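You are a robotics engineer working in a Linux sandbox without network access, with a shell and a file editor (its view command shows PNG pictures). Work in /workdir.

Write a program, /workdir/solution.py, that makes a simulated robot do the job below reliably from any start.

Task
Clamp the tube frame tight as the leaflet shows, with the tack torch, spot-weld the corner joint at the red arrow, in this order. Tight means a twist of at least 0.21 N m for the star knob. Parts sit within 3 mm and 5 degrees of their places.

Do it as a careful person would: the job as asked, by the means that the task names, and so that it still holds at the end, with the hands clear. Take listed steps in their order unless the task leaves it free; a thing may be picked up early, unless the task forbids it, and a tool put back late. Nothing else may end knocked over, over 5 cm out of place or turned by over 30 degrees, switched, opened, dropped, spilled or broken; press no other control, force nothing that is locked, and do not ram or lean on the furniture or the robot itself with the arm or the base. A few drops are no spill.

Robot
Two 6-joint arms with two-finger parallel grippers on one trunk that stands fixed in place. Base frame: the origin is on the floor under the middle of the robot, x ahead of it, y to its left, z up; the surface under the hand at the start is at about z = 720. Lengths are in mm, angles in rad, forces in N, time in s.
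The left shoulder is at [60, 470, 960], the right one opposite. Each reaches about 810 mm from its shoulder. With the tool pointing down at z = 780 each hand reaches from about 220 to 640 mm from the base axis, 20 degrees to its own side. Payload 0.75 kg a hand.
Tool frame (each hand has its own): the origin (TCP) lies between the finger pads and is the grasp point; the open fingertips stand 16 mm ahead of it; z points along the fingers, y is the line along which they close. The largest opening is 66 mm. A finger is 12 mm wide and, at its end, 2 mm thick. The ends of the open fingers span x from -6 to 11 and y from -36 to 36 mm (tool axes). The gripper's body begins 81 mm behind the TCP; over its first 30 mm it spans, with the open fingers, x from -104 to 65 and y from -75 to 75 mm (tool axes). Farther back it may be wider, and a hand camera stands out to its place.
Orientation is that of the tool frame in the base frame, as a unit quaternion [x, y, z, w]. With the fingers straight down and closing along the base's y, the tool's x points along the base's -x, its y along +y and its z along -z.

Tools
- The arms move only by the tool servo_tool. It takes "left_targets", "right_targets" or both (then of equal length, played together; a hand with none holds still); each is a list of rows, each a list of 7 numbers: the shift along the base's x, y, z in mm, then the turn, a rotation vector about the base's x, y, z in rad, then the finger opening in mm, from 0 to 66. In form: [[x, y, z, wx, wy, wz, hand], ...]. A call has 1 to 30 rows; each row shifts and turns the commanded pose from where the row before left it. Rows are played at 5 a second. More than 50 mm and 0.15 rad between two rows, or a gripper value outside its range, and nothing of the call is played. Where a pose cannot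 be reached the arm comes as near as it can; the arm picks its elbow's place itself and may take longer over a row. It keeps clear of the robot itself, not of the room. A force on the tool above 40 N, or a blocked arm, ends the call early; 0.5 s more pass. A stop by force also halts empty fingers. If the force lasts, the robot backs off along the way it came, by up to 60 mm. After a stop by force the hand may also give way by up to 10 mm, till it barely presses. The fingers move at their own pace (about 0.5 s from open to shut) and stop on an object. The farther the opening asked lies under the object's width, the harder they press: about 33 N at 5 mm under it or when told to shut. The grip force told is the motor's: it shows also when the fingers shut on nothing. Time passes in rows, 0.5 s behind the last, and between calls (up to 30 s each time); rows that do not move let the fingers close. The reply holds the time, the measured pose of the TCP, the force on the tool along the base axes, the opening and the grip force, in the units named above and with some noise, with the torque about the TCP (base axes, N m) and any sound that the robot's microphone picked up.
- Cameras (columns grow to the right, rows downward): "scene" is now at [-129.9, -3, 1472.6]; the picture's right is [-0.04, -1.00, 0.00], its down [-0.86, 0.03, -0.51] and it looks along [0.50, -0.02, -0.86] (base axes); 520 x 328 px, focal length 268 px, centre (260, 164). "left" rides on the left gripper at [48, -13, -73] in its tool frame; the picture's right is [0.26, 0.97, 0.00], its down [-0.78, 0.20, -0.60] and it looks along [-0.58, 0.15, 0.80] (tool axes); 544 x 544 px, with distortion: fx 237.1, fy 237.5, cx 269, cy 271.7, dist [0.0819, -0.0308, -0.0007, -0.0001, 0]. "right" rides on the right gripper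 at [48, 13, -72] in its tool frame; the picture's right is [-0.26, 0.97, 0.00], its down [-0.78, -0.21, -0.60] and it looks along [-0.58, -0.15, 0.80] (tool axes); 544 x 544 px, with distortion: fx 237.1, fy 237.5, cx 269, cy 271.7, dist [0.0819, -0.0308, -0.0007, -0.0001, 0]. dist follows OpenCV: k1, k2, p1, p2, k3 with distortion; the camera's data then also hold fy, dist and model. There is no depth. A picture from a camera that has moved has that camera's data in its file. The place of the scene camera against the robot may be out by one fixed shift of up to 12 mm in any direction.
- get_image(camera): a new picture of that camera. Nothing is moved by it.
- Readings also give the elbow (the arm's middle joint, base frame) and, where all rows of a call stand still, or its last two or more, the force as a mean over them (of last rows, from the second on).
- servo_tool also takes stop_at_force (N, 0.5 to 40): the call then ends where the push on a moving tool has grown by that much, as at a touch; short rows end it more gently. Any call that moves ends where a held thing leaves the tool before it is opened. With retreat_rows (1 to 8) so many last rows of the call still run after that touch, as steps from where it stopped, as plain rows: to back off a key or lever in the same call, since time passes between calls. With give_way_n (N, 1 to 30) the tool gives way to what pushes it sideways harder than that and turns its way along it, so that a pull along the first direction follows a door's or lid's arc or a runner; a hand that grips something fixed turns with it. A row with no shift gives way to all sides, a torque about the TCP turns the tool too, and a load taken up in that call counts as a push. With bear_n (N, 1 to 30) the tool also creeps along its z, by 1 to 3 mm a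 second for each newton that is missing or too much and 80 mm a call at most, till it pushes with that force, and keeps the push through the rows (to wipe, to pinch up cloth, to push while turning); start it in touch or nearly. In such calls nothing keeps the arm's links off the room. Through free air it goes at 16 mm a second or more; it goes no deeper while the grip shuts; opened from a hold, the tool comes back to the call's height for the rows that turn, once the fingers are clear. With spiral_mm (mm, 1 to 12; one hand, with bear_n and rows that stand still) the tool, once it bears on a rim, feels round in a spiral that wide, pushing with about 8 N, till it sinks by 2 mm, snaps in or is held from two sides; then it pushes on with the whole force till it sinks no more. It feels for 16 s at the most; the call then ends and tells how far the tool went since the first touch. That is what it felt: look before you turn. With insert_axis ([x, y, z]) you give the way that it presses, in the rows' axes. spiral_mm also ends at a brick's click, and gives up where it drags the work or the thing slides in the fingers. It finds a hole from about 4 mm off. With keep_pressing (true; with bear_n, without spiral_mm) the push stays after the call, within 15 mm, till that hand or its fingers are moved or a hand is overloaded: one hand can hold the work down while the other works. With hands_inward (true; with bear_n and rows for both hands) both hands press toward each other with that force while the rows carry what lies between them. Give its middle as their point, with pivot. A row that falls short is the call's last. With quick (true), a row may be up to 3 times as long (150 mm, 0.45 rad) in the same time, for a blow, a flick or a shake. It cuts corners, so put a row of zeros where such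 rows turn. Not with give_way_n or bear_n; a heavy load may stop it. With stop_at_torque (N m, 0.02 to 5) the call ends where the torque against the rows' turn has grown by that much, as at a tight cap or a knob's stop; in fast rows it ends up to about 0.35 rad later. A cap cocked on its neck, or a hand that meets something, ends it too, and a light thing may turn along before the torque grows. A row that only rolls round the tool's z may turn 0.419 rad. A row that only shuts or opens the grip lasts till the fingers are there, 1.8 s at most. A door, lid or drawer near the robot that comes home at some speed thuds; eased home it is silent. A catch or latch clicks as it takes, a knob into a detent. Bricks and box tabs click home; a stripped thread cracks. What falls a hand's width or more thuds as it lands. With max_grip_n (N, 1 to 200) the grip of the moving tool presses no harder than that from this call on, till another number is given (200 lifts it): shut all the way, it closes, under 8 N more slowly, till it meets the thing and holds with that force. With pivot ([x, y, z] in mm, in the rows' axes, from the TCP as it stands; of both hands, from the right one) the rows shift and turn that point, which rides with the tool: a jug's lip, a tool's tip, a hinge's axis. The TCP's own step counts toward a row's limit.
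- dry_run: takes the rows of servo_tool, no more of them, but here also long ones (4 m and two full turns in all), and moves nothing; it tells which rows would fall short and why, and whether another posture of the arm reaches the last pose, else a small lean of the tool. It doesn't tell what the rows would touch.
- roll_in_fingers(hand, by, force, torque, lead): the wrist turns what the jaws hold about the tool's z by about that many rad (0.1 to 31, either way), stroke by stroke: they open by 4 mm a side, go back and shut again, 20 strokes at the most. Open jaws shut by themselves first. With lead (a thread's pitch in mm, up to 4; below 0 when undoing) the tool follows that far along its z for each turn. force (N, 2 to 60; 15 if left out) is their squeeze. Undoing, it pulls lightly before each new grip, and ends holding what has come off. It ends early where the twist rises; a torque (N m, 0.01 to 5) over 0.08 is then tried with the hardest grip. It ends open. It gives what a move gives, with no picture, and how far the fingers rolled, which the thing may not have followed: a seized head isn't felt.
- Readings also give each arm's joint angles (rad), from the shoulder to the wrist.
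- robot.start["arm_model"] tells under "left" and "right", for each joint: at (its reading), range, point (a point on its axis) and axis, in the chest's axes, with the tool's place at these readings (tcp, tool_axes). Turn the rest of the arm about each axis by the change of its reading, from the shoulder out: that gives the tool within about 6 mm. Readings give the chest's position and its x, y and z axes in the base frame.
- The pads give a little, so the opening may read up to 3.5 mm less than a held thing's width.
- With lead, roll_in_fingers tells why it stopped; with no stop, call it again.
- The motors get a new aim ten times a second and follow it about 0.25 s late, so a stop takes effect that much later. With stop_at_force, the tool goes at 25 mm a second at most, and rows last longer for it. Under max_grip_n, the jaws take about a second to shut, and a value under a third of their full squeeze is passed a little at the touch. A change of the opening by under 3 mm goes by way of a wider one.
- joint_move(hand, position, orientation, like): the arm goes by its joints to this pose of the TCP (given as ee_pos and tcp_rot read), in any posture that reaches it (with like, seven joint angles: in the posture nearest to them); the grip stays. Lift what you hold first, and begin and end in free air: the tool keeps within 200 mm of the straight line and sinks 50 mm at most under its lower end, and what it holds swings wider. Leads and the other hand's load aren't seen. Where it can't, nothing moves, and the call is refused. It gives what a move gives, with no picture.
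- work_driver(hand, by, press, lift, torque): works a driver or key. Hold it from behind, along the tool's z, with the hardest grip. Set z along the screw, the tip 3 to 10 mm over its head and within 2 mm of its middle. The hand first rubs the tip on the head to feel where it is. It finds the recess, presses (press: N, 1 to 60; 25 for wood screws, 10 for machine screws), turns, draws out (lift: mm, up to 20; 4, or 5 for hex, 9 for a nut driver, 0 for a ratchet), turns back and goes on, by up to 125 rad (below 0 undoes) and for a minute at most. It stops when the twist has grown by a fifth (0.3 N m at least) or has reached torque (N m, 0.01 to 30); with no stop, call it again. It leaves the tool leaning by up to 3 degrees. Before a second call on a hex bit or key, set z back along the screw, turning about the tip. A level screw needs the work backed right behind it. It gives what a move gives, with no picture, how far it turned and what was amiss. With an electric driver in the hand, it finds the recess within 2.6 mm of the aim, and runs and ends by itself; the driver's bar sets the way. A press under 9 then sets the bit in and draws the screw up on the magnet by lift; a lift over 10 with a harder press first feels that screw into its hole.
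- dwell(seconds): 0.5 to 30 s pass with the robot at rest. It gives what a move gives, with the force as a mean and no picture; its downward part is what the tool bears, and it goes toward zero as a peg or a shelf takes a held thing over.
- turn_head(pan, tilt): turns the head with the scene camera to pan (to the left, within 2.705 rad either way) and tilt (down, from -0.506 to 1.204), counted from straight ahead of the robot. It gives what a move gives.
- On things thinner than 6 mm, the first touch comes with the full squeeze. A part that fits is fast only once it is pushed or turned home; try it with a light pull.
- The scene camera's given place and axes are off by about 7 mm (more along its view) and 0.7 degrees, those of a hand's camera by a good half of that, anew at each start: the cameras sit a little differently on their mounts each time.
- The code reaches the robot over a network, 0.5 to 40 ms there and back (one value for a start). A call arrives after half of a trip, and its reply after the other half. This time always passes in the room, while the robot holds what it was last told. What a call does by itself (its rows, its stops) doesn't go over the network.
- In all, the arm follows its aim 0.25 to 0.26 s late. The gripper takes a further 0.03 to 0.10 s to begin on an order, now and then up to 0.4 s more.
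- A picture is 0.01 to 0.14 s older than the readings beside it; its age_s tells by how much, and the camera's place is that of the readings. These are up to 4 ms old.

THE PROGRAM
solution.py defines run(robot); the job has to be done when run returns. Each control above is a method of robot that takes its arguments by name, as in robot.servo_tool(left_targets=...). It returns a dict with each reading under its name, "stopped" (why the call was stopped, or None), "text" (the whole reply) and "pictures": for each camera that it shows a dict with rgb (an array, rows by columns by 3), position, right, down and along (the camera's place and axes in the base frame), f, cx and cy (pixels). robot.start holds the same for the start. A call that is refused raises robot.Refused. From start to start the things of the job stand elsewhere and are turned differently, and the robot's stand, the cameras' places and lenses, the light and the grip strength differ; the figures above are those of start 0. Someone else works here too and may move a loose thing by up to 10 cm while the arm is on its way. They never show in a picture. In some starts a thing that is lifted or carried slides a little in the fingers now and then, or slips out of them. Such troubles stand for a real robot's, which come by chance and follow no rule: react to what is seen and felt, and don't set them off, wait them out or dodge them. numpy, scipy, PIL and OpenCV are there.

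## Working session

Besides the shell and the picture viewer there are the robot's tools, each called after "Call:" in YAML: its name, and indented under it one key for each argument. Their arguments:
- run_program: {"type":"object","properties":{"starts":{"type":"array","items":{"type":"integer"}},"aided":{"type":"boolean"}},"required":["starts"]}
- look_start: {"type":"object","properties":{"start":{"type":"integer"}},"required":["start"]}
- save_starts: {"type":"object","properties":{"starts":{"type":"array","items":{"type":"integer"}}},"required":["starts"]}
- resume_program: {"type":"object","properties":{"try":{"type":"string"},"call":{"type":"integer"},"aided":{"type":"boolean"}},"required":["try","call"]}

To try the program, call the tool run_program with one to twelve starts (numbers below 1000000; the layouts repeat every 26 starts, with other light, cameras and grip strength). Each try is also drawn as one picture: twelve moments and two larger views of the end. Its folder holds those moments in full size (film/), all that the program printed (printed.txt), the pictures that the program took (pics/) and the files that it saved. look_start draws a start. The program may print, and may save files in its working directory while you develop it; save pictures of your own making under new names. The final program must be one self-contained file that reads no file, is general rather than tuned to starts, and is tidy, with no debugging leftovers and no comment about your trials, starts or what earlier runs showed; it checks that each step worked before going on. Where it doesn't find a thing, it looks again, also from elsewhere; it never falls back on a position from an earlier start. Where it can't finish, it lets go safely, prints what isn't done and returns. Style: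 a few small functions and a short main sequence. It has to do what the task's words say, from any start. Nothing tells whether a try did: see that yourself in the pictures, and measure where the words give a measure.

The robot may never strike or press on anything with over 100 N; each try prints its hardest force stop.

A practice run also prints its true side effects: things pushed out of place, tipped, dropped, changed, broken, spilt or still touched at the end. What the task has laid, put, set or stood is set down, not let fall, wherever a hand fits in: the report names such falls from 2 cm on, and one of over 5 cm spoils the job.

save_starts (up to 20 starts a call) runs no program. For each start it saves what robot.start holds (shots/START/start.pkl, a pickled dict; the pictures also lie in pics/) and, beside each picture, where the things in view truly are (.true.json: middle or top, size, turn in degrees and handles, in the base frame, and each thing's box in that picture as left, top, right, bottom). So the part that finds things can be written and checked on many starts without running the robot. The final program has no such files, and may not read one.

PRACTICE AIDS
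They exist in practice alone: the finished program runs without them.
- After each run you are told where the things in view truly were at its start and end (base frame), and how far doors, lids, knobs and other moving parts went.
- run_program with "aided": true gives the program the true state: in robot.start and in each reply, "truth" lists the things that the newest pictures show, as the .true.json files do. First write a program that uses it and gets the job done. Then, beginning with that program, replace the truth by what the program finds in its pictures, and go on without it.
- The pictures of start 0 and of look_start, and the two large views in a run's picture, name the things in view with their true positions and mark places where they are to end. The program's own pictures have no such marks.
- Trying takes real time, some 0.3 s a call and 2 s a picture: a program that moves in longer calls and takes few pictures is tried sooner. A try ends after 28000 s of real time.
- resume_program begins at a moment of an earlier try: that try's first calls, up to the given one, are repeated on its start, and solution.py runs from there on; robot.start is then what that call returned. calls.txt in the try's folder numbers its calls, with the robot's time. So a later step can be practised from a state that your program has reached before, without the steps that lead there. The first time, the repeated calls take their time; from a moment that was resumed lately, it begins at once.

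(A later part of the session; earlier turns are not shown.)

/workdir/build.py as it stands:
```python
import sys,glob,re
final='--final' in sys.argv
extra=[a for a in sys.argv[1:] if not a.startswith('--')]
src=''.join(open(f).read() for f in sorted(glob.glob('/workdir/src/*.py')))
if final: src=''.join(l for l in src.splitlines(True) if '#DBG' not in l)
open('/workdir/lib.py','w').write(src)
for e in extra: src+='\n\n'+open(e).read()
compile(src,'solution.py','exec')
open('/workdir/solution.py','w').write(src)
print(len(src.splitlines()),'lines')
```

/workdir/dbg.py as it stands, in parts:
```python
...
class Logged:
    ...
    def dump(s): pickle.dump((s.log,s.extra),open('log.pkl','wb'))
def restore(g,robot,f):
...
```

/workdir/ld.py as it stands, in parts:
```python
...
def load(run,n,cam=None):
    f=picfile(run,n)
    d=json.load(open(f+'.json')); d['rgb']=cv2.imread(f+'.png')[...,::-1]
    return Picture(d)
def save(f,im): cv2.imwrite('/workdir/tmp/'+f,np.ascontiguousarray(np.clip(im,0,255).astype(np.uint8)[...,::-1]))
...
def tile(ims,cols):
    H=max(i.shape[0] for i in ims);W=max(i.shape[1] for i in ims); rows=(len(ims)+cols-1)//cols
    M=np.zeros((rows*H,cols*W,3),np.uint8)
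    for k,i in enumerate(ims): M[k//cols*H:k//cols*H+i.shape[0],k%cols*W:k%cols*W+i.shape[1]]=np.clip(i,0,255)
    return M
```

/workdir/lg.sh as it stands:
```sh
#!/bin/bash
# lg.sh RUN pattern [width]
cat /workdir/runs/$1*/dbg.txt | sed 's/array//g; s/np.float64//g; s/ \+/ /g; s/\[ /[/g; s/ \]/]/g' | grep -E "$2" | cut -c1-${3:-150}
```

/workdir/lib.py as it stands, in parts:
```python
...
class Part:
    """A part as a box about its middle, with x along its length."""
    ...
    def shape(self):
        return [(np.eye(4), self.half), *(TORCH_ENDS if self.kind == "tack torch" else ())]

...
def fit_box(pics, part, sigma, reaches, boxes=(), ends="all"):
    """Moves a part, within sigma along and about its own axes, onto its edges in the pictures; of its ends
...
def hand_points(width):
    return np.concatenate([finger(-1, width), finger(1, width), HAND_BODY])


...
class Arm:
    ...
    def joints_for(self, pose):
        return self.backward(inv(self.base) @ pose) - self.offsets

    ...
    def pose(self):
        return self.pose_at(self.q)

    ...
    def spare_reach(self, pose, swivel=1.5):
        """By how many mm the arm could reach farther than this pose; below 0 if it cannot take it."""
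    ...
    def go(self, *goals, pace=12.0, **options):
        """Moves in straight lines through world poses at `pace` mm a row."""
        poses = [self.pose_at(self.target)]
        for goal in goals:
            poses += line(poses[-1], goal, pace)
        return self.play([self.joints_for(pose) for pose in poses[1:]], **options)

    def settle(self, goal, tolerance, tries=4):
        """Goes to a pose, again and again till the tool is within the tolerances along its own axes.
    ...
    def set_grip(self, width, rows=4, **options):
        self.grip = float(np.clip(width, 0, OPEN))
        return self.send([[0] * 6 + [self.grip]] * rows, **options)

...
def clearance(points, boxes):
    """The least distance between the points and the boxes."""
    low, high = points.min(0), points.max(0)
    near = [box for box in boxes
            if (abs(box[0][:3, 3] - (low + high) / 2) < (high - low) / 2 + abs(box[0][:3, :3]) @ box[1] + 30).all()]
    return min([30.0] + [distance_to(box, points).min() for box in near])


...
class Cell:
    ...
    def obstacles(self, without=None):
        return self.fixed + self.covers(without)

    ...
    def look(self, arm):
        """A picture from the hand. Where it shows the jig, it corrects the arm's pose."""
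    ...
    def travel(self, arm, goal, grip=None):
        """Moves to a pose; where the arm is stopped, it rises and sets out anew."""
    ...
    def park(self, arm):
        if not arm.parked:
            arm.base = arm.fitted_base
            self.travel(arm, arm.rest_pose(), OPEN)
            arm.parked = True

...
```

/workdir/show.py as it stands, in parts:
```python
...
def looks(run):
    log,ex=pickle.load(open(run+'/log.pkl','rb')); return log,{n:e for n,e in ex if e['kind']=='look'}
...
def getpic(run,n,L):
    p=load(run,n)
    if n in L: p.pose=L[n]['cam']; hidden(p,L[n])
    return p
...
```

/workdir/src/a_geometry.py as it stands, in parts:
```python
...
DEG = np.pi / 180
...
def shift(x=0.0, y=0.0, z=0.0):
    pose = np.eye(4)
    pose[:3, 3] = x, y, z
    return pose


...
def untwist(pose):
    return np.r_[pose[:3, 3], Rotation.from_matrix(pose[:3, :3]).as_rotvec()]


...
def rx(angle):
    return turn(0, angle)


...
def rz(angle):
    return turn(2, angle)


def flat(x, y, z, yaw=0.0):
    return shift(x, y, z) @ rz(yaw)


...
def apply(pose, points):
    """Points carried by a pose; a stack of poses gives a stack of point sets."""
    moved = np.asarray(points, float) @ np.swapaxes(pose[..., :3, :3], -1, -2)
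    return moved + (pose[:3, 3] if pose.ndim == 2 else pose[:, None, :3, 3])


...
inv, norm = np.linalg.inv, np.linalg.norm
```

View /workdir/tmp/a.png

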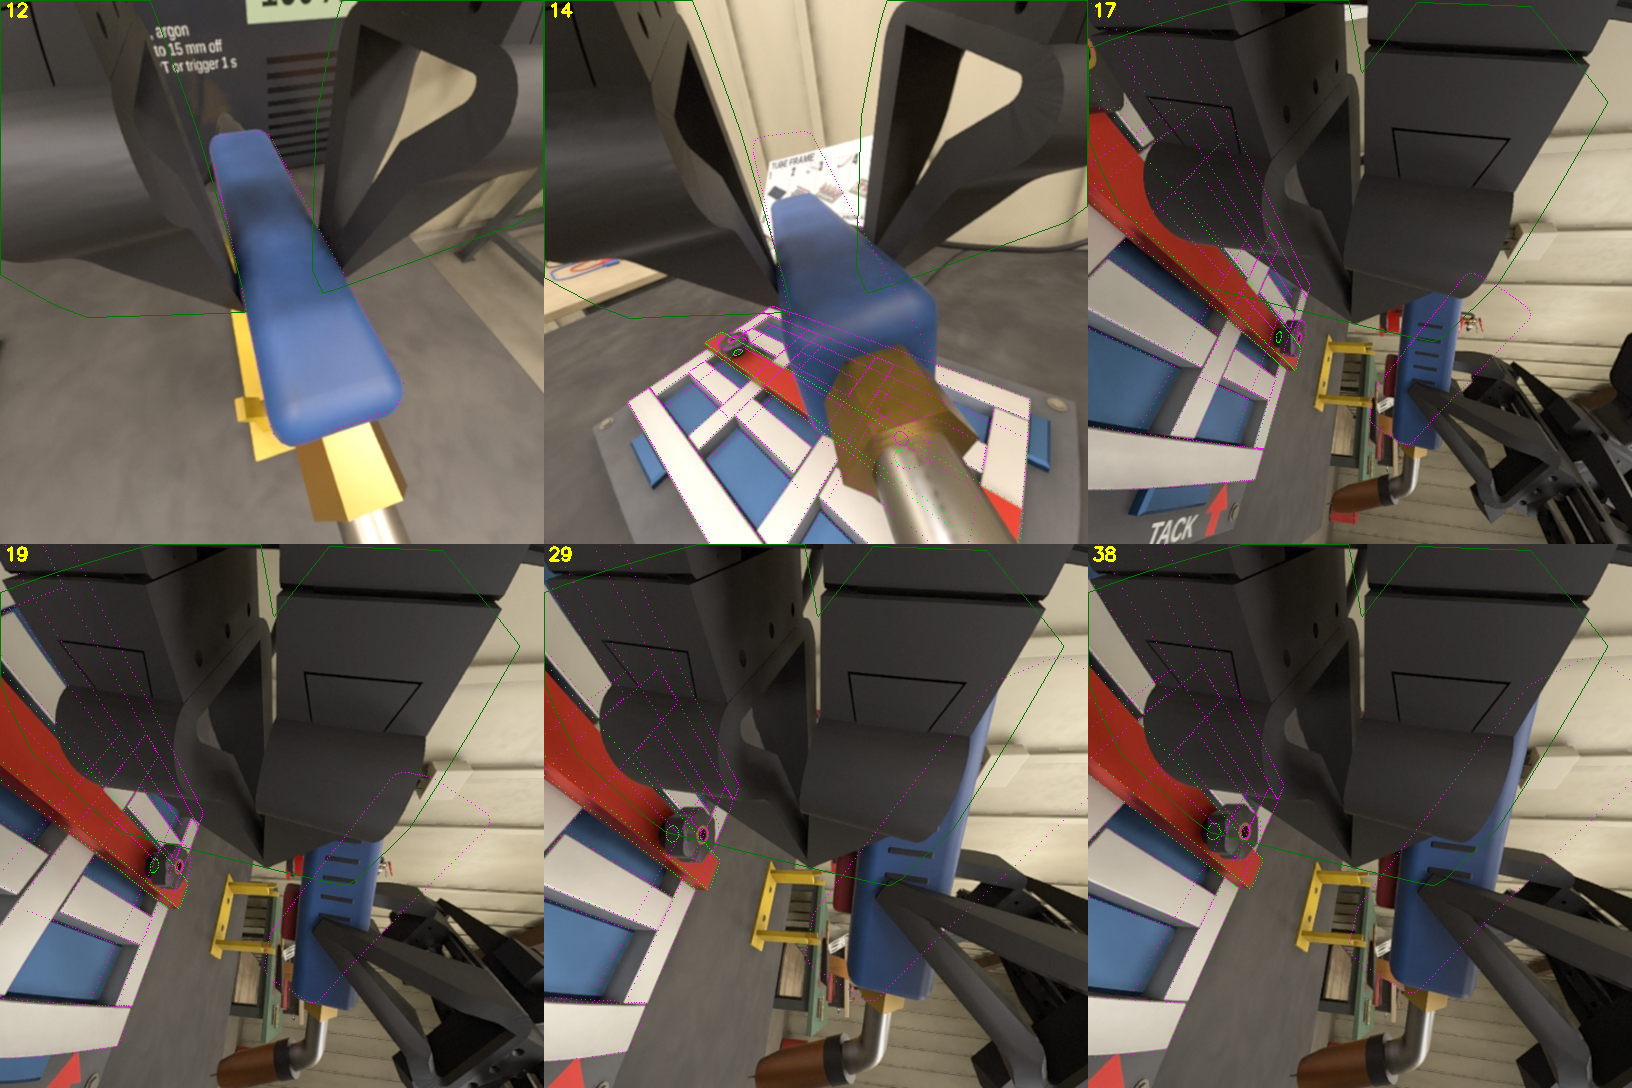

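```bash
cd /workdir && ls runs/027_start0/film && python3 - <<'E'
import sys; sys.path.insert(0,'/workdir')
from show import *
for run,ns in (('027',range(9,26)),('026',range(3,22))):
    log,L=looks(f'/workdir/runs/{run}_start0')
    print(run)
    for n,name,kw,r in log:
        if n in ns and 'right_ft_force' in r: print(n,name,list(kw)[0][:5],len(kw.get('right_targets',[])),np.array(r['right_ee_pos']),np.array(r['right_ft_force']),np.array(r['right_ft_torque']),r['right_grip_width'])
import glob
fs=sorted(glob.glob('/workdir/runs/027_start0/film/*'))
im=cv2.imread([f for f in fs if 'scene' in f or True][-3]); print(im.shape)
h,w=im.shape[:2]
cv2.imwrite('/workdir/tmp/a.png',cv2.resize(im[:int(h*.55),int(w*.35):int(w*.9)],None,fx=4,fy=4,interpolation=cv2.INTER_CUBIC))
E
```

```text
00_1403s.png
01_1403s.png
02_1403s.png
03_1409s.png
04_1409s.png
05_1409s.png
06_1409s.png
07_1409s.png
08_1409s.png
09_1452s.png
10_1452s.png
11_1452s.png
027
9 servo_tool right 5 [ 510.3 -482.   829.2] [2.6 0.9 4.1] [-0.01  0.37  0.01] 50.0
10 servo_tool right 1 [ 510.2 -481.3  828.6] [5.3 0.1 7.9] [ 0.04  0.68 -0.04] 31.5
11 servo_tool right 8 [ 508.6 -481.   868.9] [  2.    0.2 -11.1] [ 0.07 -0.27 -0.02] 31.5
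13 servo_tool right 14 [ 433.  -150.7  915.6] [15.8  5.6 -7.3] [-0.43  0.48 -0.65] 32.1
15 servo_tool right 5 [ 434.9 -146.3  898.4] [ 4.4 -2.5  1. ] [-0.44  0.49 -0.62] 32.1
16 servo_tool left_ 0 [ 433.9 -146.7  896.8] [ 1.9 -3.3 -0.3] [-0.39  0.37 -0.62] 32.1
18 servo_tool left_ 0 [ 433.7 -146.8  896.3] [ 2.2 -4.3 -0.3] [-0.39  0.33 -0.72] 32.1
20 dwell secon 0 [ 433.5 -146.6  895.9] [ 2.  -4.1 -1. ] [-0.39  0.31 -0.69] 32.1
21 servo_tool right 5 [ 435.  -145.5  897.8] [ 3.9 -1.1  1.6] [-0.45  0.43 -0.65] 32.3
22 servo_tool right 1 [ 434.7 -145.7  897.5] [ 2.8 -1.8 -6.3] [-0.17 -0.18 -0.86] 32.3
24 dwell secon 0 [ 434.7 -145.8  897.6] [ 3.6 -1.5 -6.9] [-0.12 -0.15 -0.88] 32.3
25 servo_tool left_ 0 [ 436.7 -148.2  897.5] [ 3.5 -3.5 -6.3] [-0.13 -0.11 -0.96] 32.3
026
3 servo_tool right 2 [ 527.9 -479.8  823.2] [0.  0.7 1.8] [-0.02 -0.03 -0.05] 50.0
4 servo_tool right 2 [ 527.5 -479.9  823.1] [-3.2  0.3  0.3] [-0.01 -0.35 -0.03] 50.0
5 servo_tool right 2 [ 527.3 -482.   823.2] [ 1.3 -0.5  0.6] [ 0.09 -0.06 -0.02] 50.0
6 servo_tool right 1 [ 527.2 -481.   823. ] [2.1 0.4 1.4] [0.06 0.05 0.05] 31.5
7 servo_tool right 10 [ 526.1 -480.8  869.6] [  0.    0.1 -12.6] [ 0.05 -0.35 -0.02] 31.5
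8 servo_tool right 13 [ 546.7 -211.1  845.6] [-20.  -10.6  -3.1] [ 0.1  -0.42 -0.1 ] 31.5
10 servo_tool left_ 0 [ 547.  -210.7  845.7] [-13.7  -8.7  -2.8] [ 0.03 -0.31 -0.13] 31.5
11 servo_tool left_ 0 [ 547.1 -210.7  845.7] [-13.3  -7.3  -3. ] [ 0.01 -0.3  -0.05] 31.5
12 servo_tool left_ 0 [ 547.1 -210.6  845.6] [-12.   -5.9  -2. ] [ 0.01 -0.25 -0.11] 31.5
13 servo_tool left_ 0 [ 547.1 -210.6  845.6] [-11.7  -7.   -1.1] [ 0.04 -0.31 -0.15] 31.5
14 servo_tool right 4 [ 547.9 -211.1  824.9] [2.  1.3 1.4] [-0.21  0.18 -0.18] 31.5
16 servo_tool right 5 [ 549.3 -213.1  822.5] [3.3 1.2 2.2] [-0.17  0.17 -0.15] 31.5
17 servo_tool right 5 [ 548.9 -213.7  821.9] [-5.9 -3.7  0.4] [-0.12  0.21 -0.16] 31.5
18 servo_tool right 5 [ 550.5 -212.4  824.1] [3.3 2.  1.7] [-0.2   0.17 -0.07] 31.5
19 servo_tool right 5 [ 550.6 -211.8  824.7] [ 1.5 -0.5  3. ] [-0.15  0.19 -0.12] 31.5
20 servo_tool right 5 [ 549.  -211.7  821.6] [2.7 1.5 1.9] [-0.14  0.19 -0.14] 31.5
21 servo_tool right 5 [ 550.2 -212.3  823.7] [2.8 0.5 1.7] [-0.18  0.17 -0.1 ] 31.5
(400, 640, 3)
```

View /workdir/tmp/a.png

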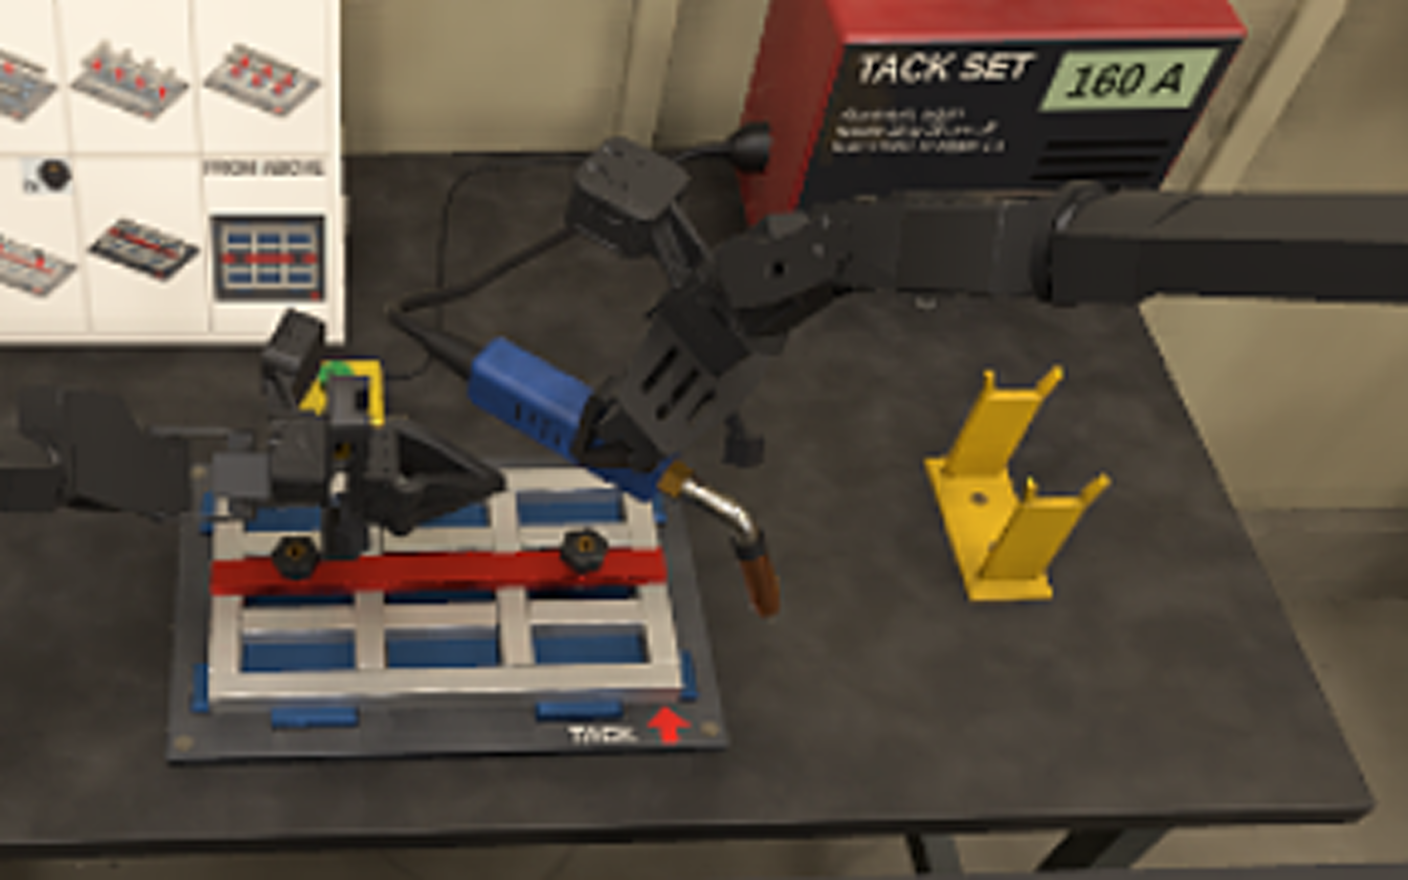

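```bash
cd /workdir && cat > exp/r11.py <<'E'
RESUME='/workdir/runs/024_start0/state_831.pkl'
def tt(cell,J=(465,-60,732)):
    return [(t['yaw'],t['tilt'],np.array(t['handles'][0])-J) for t in cell.robot.log[-1][3].get('truth',[]) if t['name']=='tack torch']
def extra(r): return [l for l in r['text'].split('\n') if not l.startswith(('left','right','chest','head','t:','stops'))]
def resumed(cell):
    L,R=cell.arms
    torch=Part('tack torch',flat(60,-420,91)); cell.parts.append(torch); R.base=R.fitted_base
    for ro in (0,180):
        P=torch.pose@shift(-19,0,-4.5)@rx(-90*DEG)@rz(ro*DEG)@shift(z=-6)
        log(ro,R.spare_reach(P,2.7),R.joints_for(P),R.spare_reach(P@shift(z=-70),2.7),clearance(apply(P,hand_points(66)),cell.obstacles()))
    P=torch.pose@shift(-19,0,-4.5)@rx(-90*DEG)@shift(z=-6)
    if R.spare_reach(P,2.7)<0: P=P@rz(np.pi)
    cell.travel(R,P@shift(z=-80),66); pic=cell.look(R)
    R.settle(P@shift(z=-40),(2,2,2)); pic2=cell.look(R)
    before=torch.pose; s=fit_box([pic,pic2],torch,np.array([5,5,5,1e-5,1e-5,1e-5]),(20,8,3,1.5)); log(s,torch.pose[:3,3]); P=torch.pose@inv(before)@P
    R.settle(P,(1.5,1,2),6); log(untwist(inv(P)@R.pose)); cell.look(R)
    for w in (52,48,47,46,45,44,43,42,41,40,39,38,37,36,34,0):
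        R.set_grip(w,5); log(w,R.width,R.reply['right_gripper_force'],extra(R.reply),untwist(inv(P)@R.pose)[:3],tt(cell))
        if w in (46,40,0): cell.look(R)
    R.set_grip(66,3); log(extra(R.reply))
    for f in (2,4,6,9,12,16,22):
        R.set_grip(0,8,max_grip_n=f); log('force',f,R.width,R.reply['right_gripper_force'],extra(R.reply))
    R.set_grip(66,3,max_grip_n=200); R.go(P@shift(z=-80)); cell.park(R)
E
python3 build.py exp/r11.py
```

```text
1515 lines
```

Call:
resume_program:
  try: "024_start0"
  call: 831
  aided: true

```text
start 0: the program ran to its end; ended at 1489 s after 46 calls; force stops 0; side effects: none; picture: runs/028_start0/film.png
truly, at the start (base frame, mm): long tube middle [479.0, 152.0, 730.0], turned 0.0 degrees; long tube middle [469.0, 204.0, 730.0], turned 4.0 degrees; cross tube middle [406.0, 263.0, 730.0], turned 4.0 degrees; cross tube middle [585.0, 275.0, 730.0], turned 0.0 degrees; cross tube middle [447.0, 366.0, 730.0], turned 3.0 degrees; cross tube middle [662.0, 390.0, 730.0], turned 83.0 degrees; short tube middle [334.0, -269.0, 730.0], turned 1.0 degrees; short tube middle [342.0, -353.0, 730.0], turned 107.0 degrees; short tube middle [473.0, -289.0, 730.0], turned 14.0 degrees; short tube middle [440.0, -355.0, 730.0], turned 2.0 degrees; short tube middle [663.0, -250.0, 730.0], turned 25.0 degrees; short tube middle [603.0, -348.0, 730.0], turned -128.0 degrees; clamp bar middle [435.0, 453.0, 725.0], turned 15.0 degrees; star knob middle [410.0, -424.0, 730.0], turned -166.0 degrees; star knob middle [384.0, -504.0, 730.0], turned 120.0 degrees; tack torch middle [497.0, -480.0, 800.0], turned 180.0 degrees
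truly, at the end (base frame, mm): long tube middle [375.0, -60.0, 742.0], turned 90.0 degrees; long tube middle [555.0, -60.0, 742.0], turned -90.0 degrees; cross tube middle [464.0, -210.0, 742.0], turned -180.0 degrees; cross tube middle [465.0, 90.0, 742.0], turned 0.0 degrees; cross tube middle [465.0, -110.0, 742.0], turned -180.0 degrees; cross tube middle [466.0, -10.0, 742.0], turned 0.0 degrees; short tube middle [430.0, 41.0, 742.0], turned 90.0 degrees; short tube middle [430.0, -59.0, 742.0], turned 90.0 degrees; short tube middle [500.0, 41.0, 742.0], turned -90.0 degrees; short tube middle [430.0, -161.0, 742.0], turned 90.0 degrees; short tube middle [500.0, -161.0, 742.0], turned 90.0 degrees; short tube middle [500.0, -61.0, 742.0], turned -90.0 degrees; clamp bar middle [465.0, -59.0, 757.0], turned 90.0 degrees; star knob middle [465.0, 40.0, 772.0], turned -118.0 degrees; star knob middle [465.0, -160.0, 772.0], turned 129.0 degrees; tack torch middle [497.0, -481.0, 800.0], turned -180.0 degrees
real 48 s
```

```bash
cd /workdir && ./lg.sh 028 . 200; python3 - <<'E'
import sys; sys.path.insert(0,'/workdir')
from show import *
import subprocess
ns=list(looks('/workdir/runs/028_start0')[1]); print(ns)
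subprocess.run(['python3','show.py','-1,3','28',*map(str,ns)])
E
```

```text
[0 1409s] 0 47.64860386449421 [-0.45 1.11 1.29 1.23 1.87 2.21] 3.9143203753829847 3.5729880705654367
[0 1409s] 180 47.64860386449421 [-0.45 1.11 1.29 1.23 1.87 -0.93] 3.9143203753829847 1.9019607843137258
[8 1422s] 0.44444444444444436 [61.77 -419.56 90.64]
[12 1427s] [0.75 0.52 -0.1 0. 0. -0.]
[14 1429s] 52 52.1 0.0 [] [0.32 0.17 0.12] [(180.0, 0, ([60., -420., 91.]))]
[15 1430s] 48 48.1 0.0 [] [0.42 -0.23 0.21] [(180.0, 0, ([60., -420., 91.]))]
[16 1432s] 47 47.0 0.1 [] [0.42 -0.53 0.21] [(180.0, 0, ([60., -420., 91.]))]
[17 1433s] 46 46.2 0.0 [] [0.52 -0.93 0.22] [(180.0, 0, ([60., -420., 91.]))]
[19 1435s] 45 45.4 1.0 [] [0.32 -1. 0.69] [(180.0, 0, ([60., -420., 91.]))]
[20 1436s] 44 44.7 1.2 [] [0.42 -1.2 0.69] [(-180.0, 0, ([60., -420., 91.]))]
[21 1439s] SOUND heard: click
[21 1439s] 43 43.0 2.4 ['heard: click'] [0.62 -2.2 0.79] [(-180.0, 1, ([60., -421., 91.]))]
[22 1440s] cut short right stopped in row 2 (right hand): the held thing left the tool; the commanded pose is now the measured one t: 1439.6
[22 1440s] 42 43.0 2.2 ['stopped in row 2 (right hand): the held thing left the tool; the commanded pose is now the measured one'] [0.02 -2.2 1.08] [(-180.0, 1, ([59., -421., 91.]))]
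[23 1442s] cut short right stopped in row 5 (right hand): the held thing left the tool; the commanded pose is now the measured one t: 1441.6
[23 1442s] 41 44.1 1.7 ['stopped in row 5 (right hand): the held thing left the tool; the commanded pose is now the measured one'] [-0.08 -2.5 1.58] [(-180.0, 1, ([59., -421., 92.]))]
[24 1444s] SOUND heard: click, click
[24 1444s] cut short right stopped in row 5 (right hand): the held thing left the tool; the commanded pose is now the measured one t: 1444.0
[24 1444s] 40 40.7 3.7 ['heard: click, click', 'stopped in row 5 (right hand): the held thing left the tool; the commanded pose is now the measured one'] [-0.28 -2.8 2.08] [(-180.0, 0, ([59., -421., 9
[26 1446s] 39 39.7 6.3 [] [-0.11 -3.06 2.17] [(-180.0, 0, ([59., -421., 91.]))]
[27 1447s] 38 39.7 8.9 [] [-0.01 -3.16 2.17] [(-180.0, 0, ([59., -421., 91.]))]
[28 1449s] 37 39.5 15.6 [] [0.09 -3.16 2.17] [(-180.0, 0, ([59., -421., 91.]))]
[29 1450s] 36 39.5 19.4 [] [0.09 -3.16 2.28] [(180.0, 0, ([59., -421., 91.]))]
[30 1452s] 34 39.3 32.5 [] [0.09 -3.16 2.28] [(180.0, 0, ([59., -421., 91.]))]
[31 1453s] 0 39.3 32.4 [] [0.09 -3.16 2.28] [(180.0, 0, ([59., -421., 91.]))]
[33 1454s] []
[34 1462s] force 2 48.3 1.2 []
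[35 1464s] SOUND heard: click
[35 1464s] force 4 41.2 5.0 ['heard: click']
[36 1466s] force 6 41.2 5.0 []
[37 1468s] force 9 39.9 6.7 []
[38 1470s] force 12 39.7 9.5 []
[39 1472s] force 16 39.5 16.0 []
[40 1474s] force 22 39.5 19.6 []
[3, 8, 13, 18, 25, 32]
```

View /workdir/tmp/a.png

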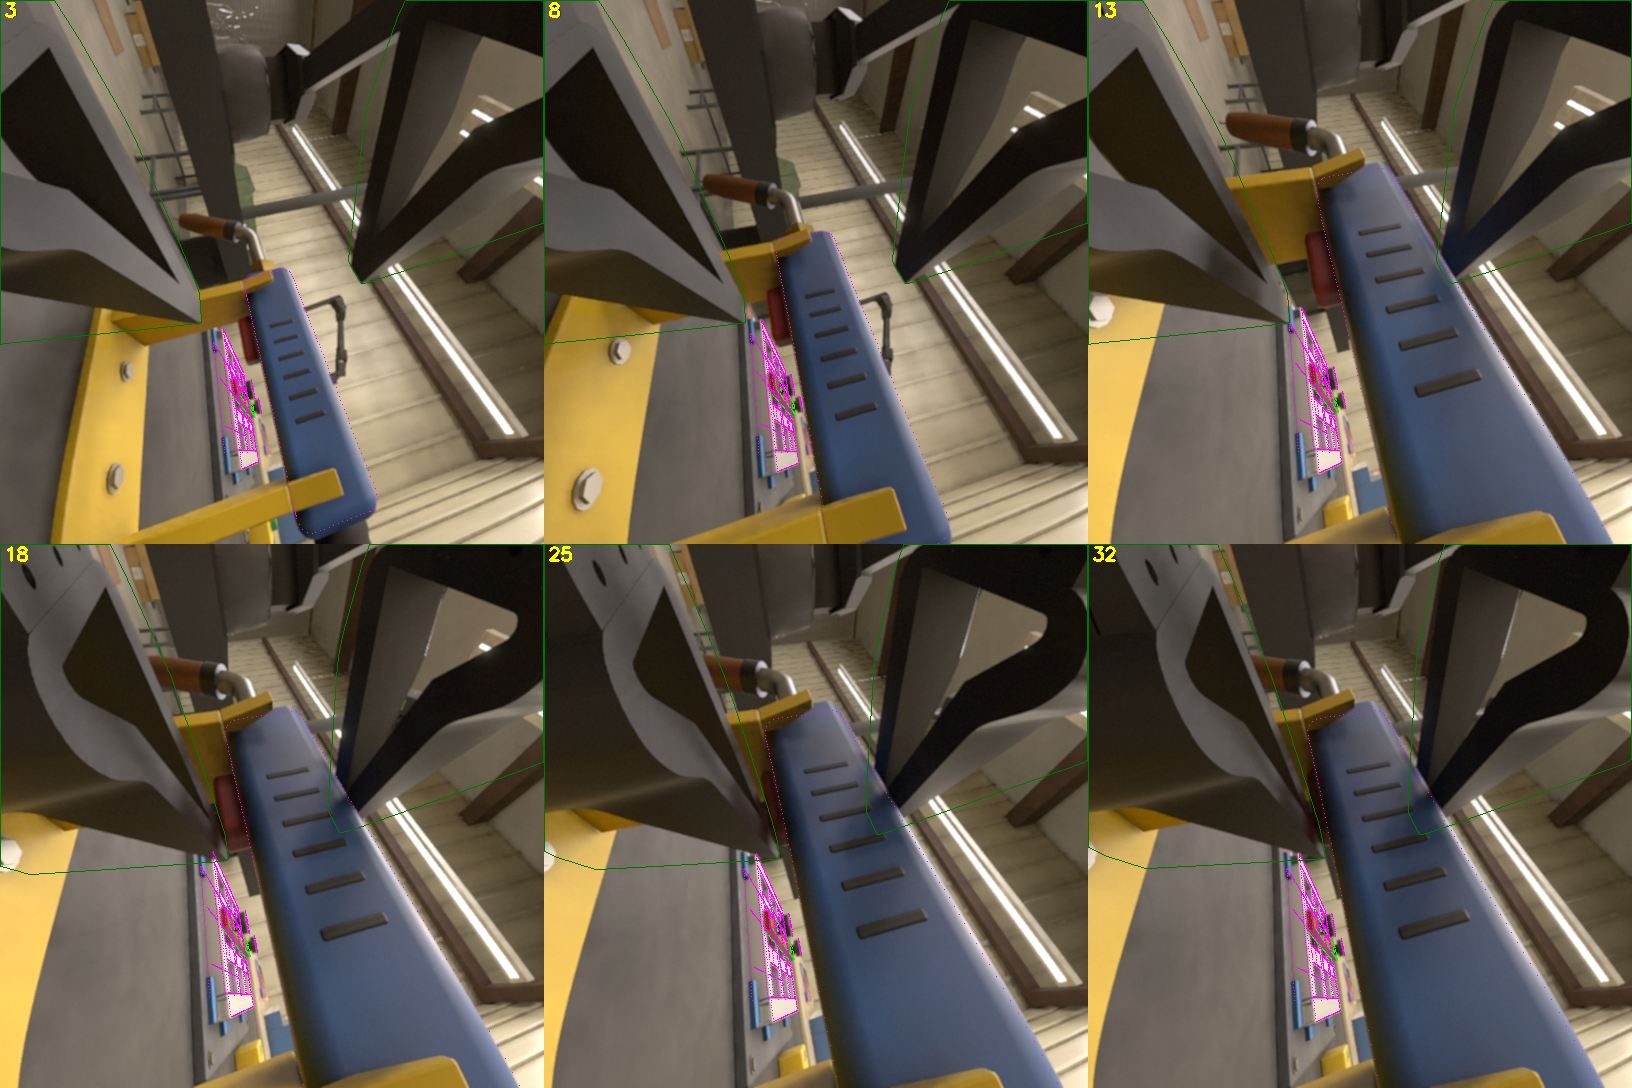

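```bash
cd /workdir && cat > tmp/t9.py <<'E'
import sys; sys.path.insert(0,'/workdir')
from show import *
import dbg,lib
st=pickle.load(open('/workdir/shots/0/start.pkl','rb'))
class R: start=st
cell=dbg.restore(vars(lib),R,'/workdir/runs/024_start0/state_831.pkl')
run='/workdir/runs/025_start0'; log,L=looks(run)
p6=getpic(run,6,L); p10=getpic(run,10,L); p35=getpic(run,35,L)
s=load('/workdir/runs/027_start0',1); s.pose=cell.base@s.read
def c(p,u,v,w=60,k=5): return cv2.warpAffine(p.rgb**.7*255**.3,np.array([[k,0,-(u-w)*k+(k-1)/2],[0,k,-(v-w)*k+(k-1)/2]],float),(2*w*k,2*w*k),flags=cv2.INTER_CUBIC)
save('a.png',tile([c(p6,310,490),c(s,335,50),c(p10,295,320)],3))
pickle.dump((p6,s,p10),open('tmp/pp.pkl','wb'))
E
python3 tmp/t9.py
```

```text
(no output)
```

View /workdir/tmp/a.png

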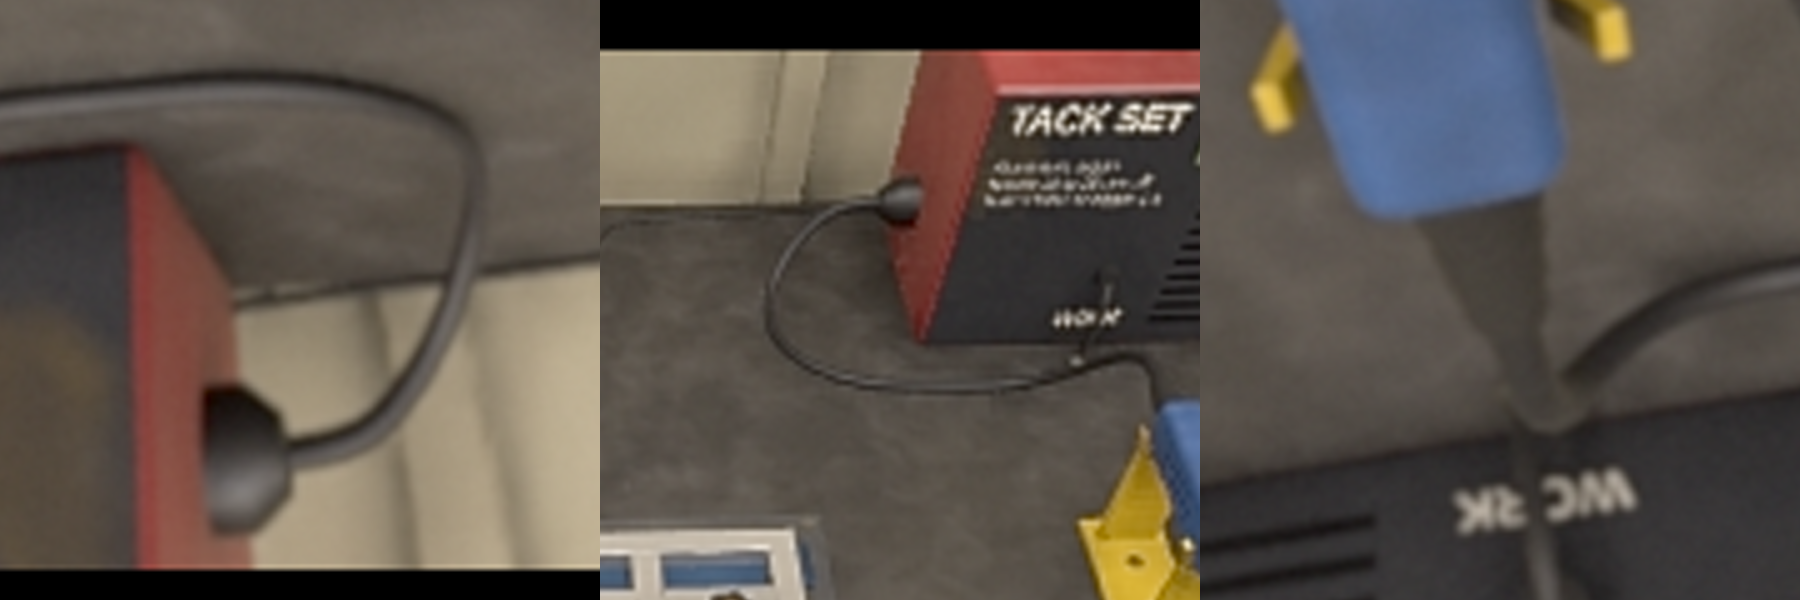

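```bash
cd /workdir; ls; wc -l src/*.py; ls runs | tail -40; ls exp tmp
```

```text
__pycache__
build.py
dbg.py
exp
jigfit.py
kin.py
ld.py
lg.sh
lib.py
mont.py
pics
runs
shots
show.py
solution.py
src
start0
tmp
vis.py
  114 src/a_geometry.py
  212 src/b_vision.py
  252 src/c_parts.py
  249 src/d_arm.py
  145 src/e_plan.py
  298 src/f_cell.py
   84 src/g_fit.py
  105 src/h_knob.py
   31 src/z_main.py
 1490 total
003_start16
004_start0
005_start0
006_start0
006_start26
007_start0
008_start0
009_start0
010_start0
011_start0
012_start0
012_start17
013_start17
014_start17
015_start17
016_start17
017_start17
018_start17
019_start17
020_start17
021_start17
022_start17
023_start17
024_start0
025_start0
026_start0
027_start0
028_start0
exp:
e1.py
e2.py
e3.py
e4.py
e5.py
r1.py
r10.py
r11.py
r2.py
r3.py
r4.py
r5.py
r6.py
r7.py
r8.py
r9.py

tmp:
a.png
an5.py
an5b.py
c.png
cal1.py
cal2.py
cal3.py
ctl.py
ctl2.py
e1.py
e2.py
e3.py
ed.py
fing.py
fr.py
fr2.py
fr3.py
fric.py
jigviews.pkl
kn.py
kn2.py
o0.txt
o1
o2
o26.txt
ov.py
p1.txt
p2.txt
pp.pkl
src_0400
t1.py
t2.py
t3.py
t4.py
t5.py
t6.py
t7.py
t8.py
t9.py
```

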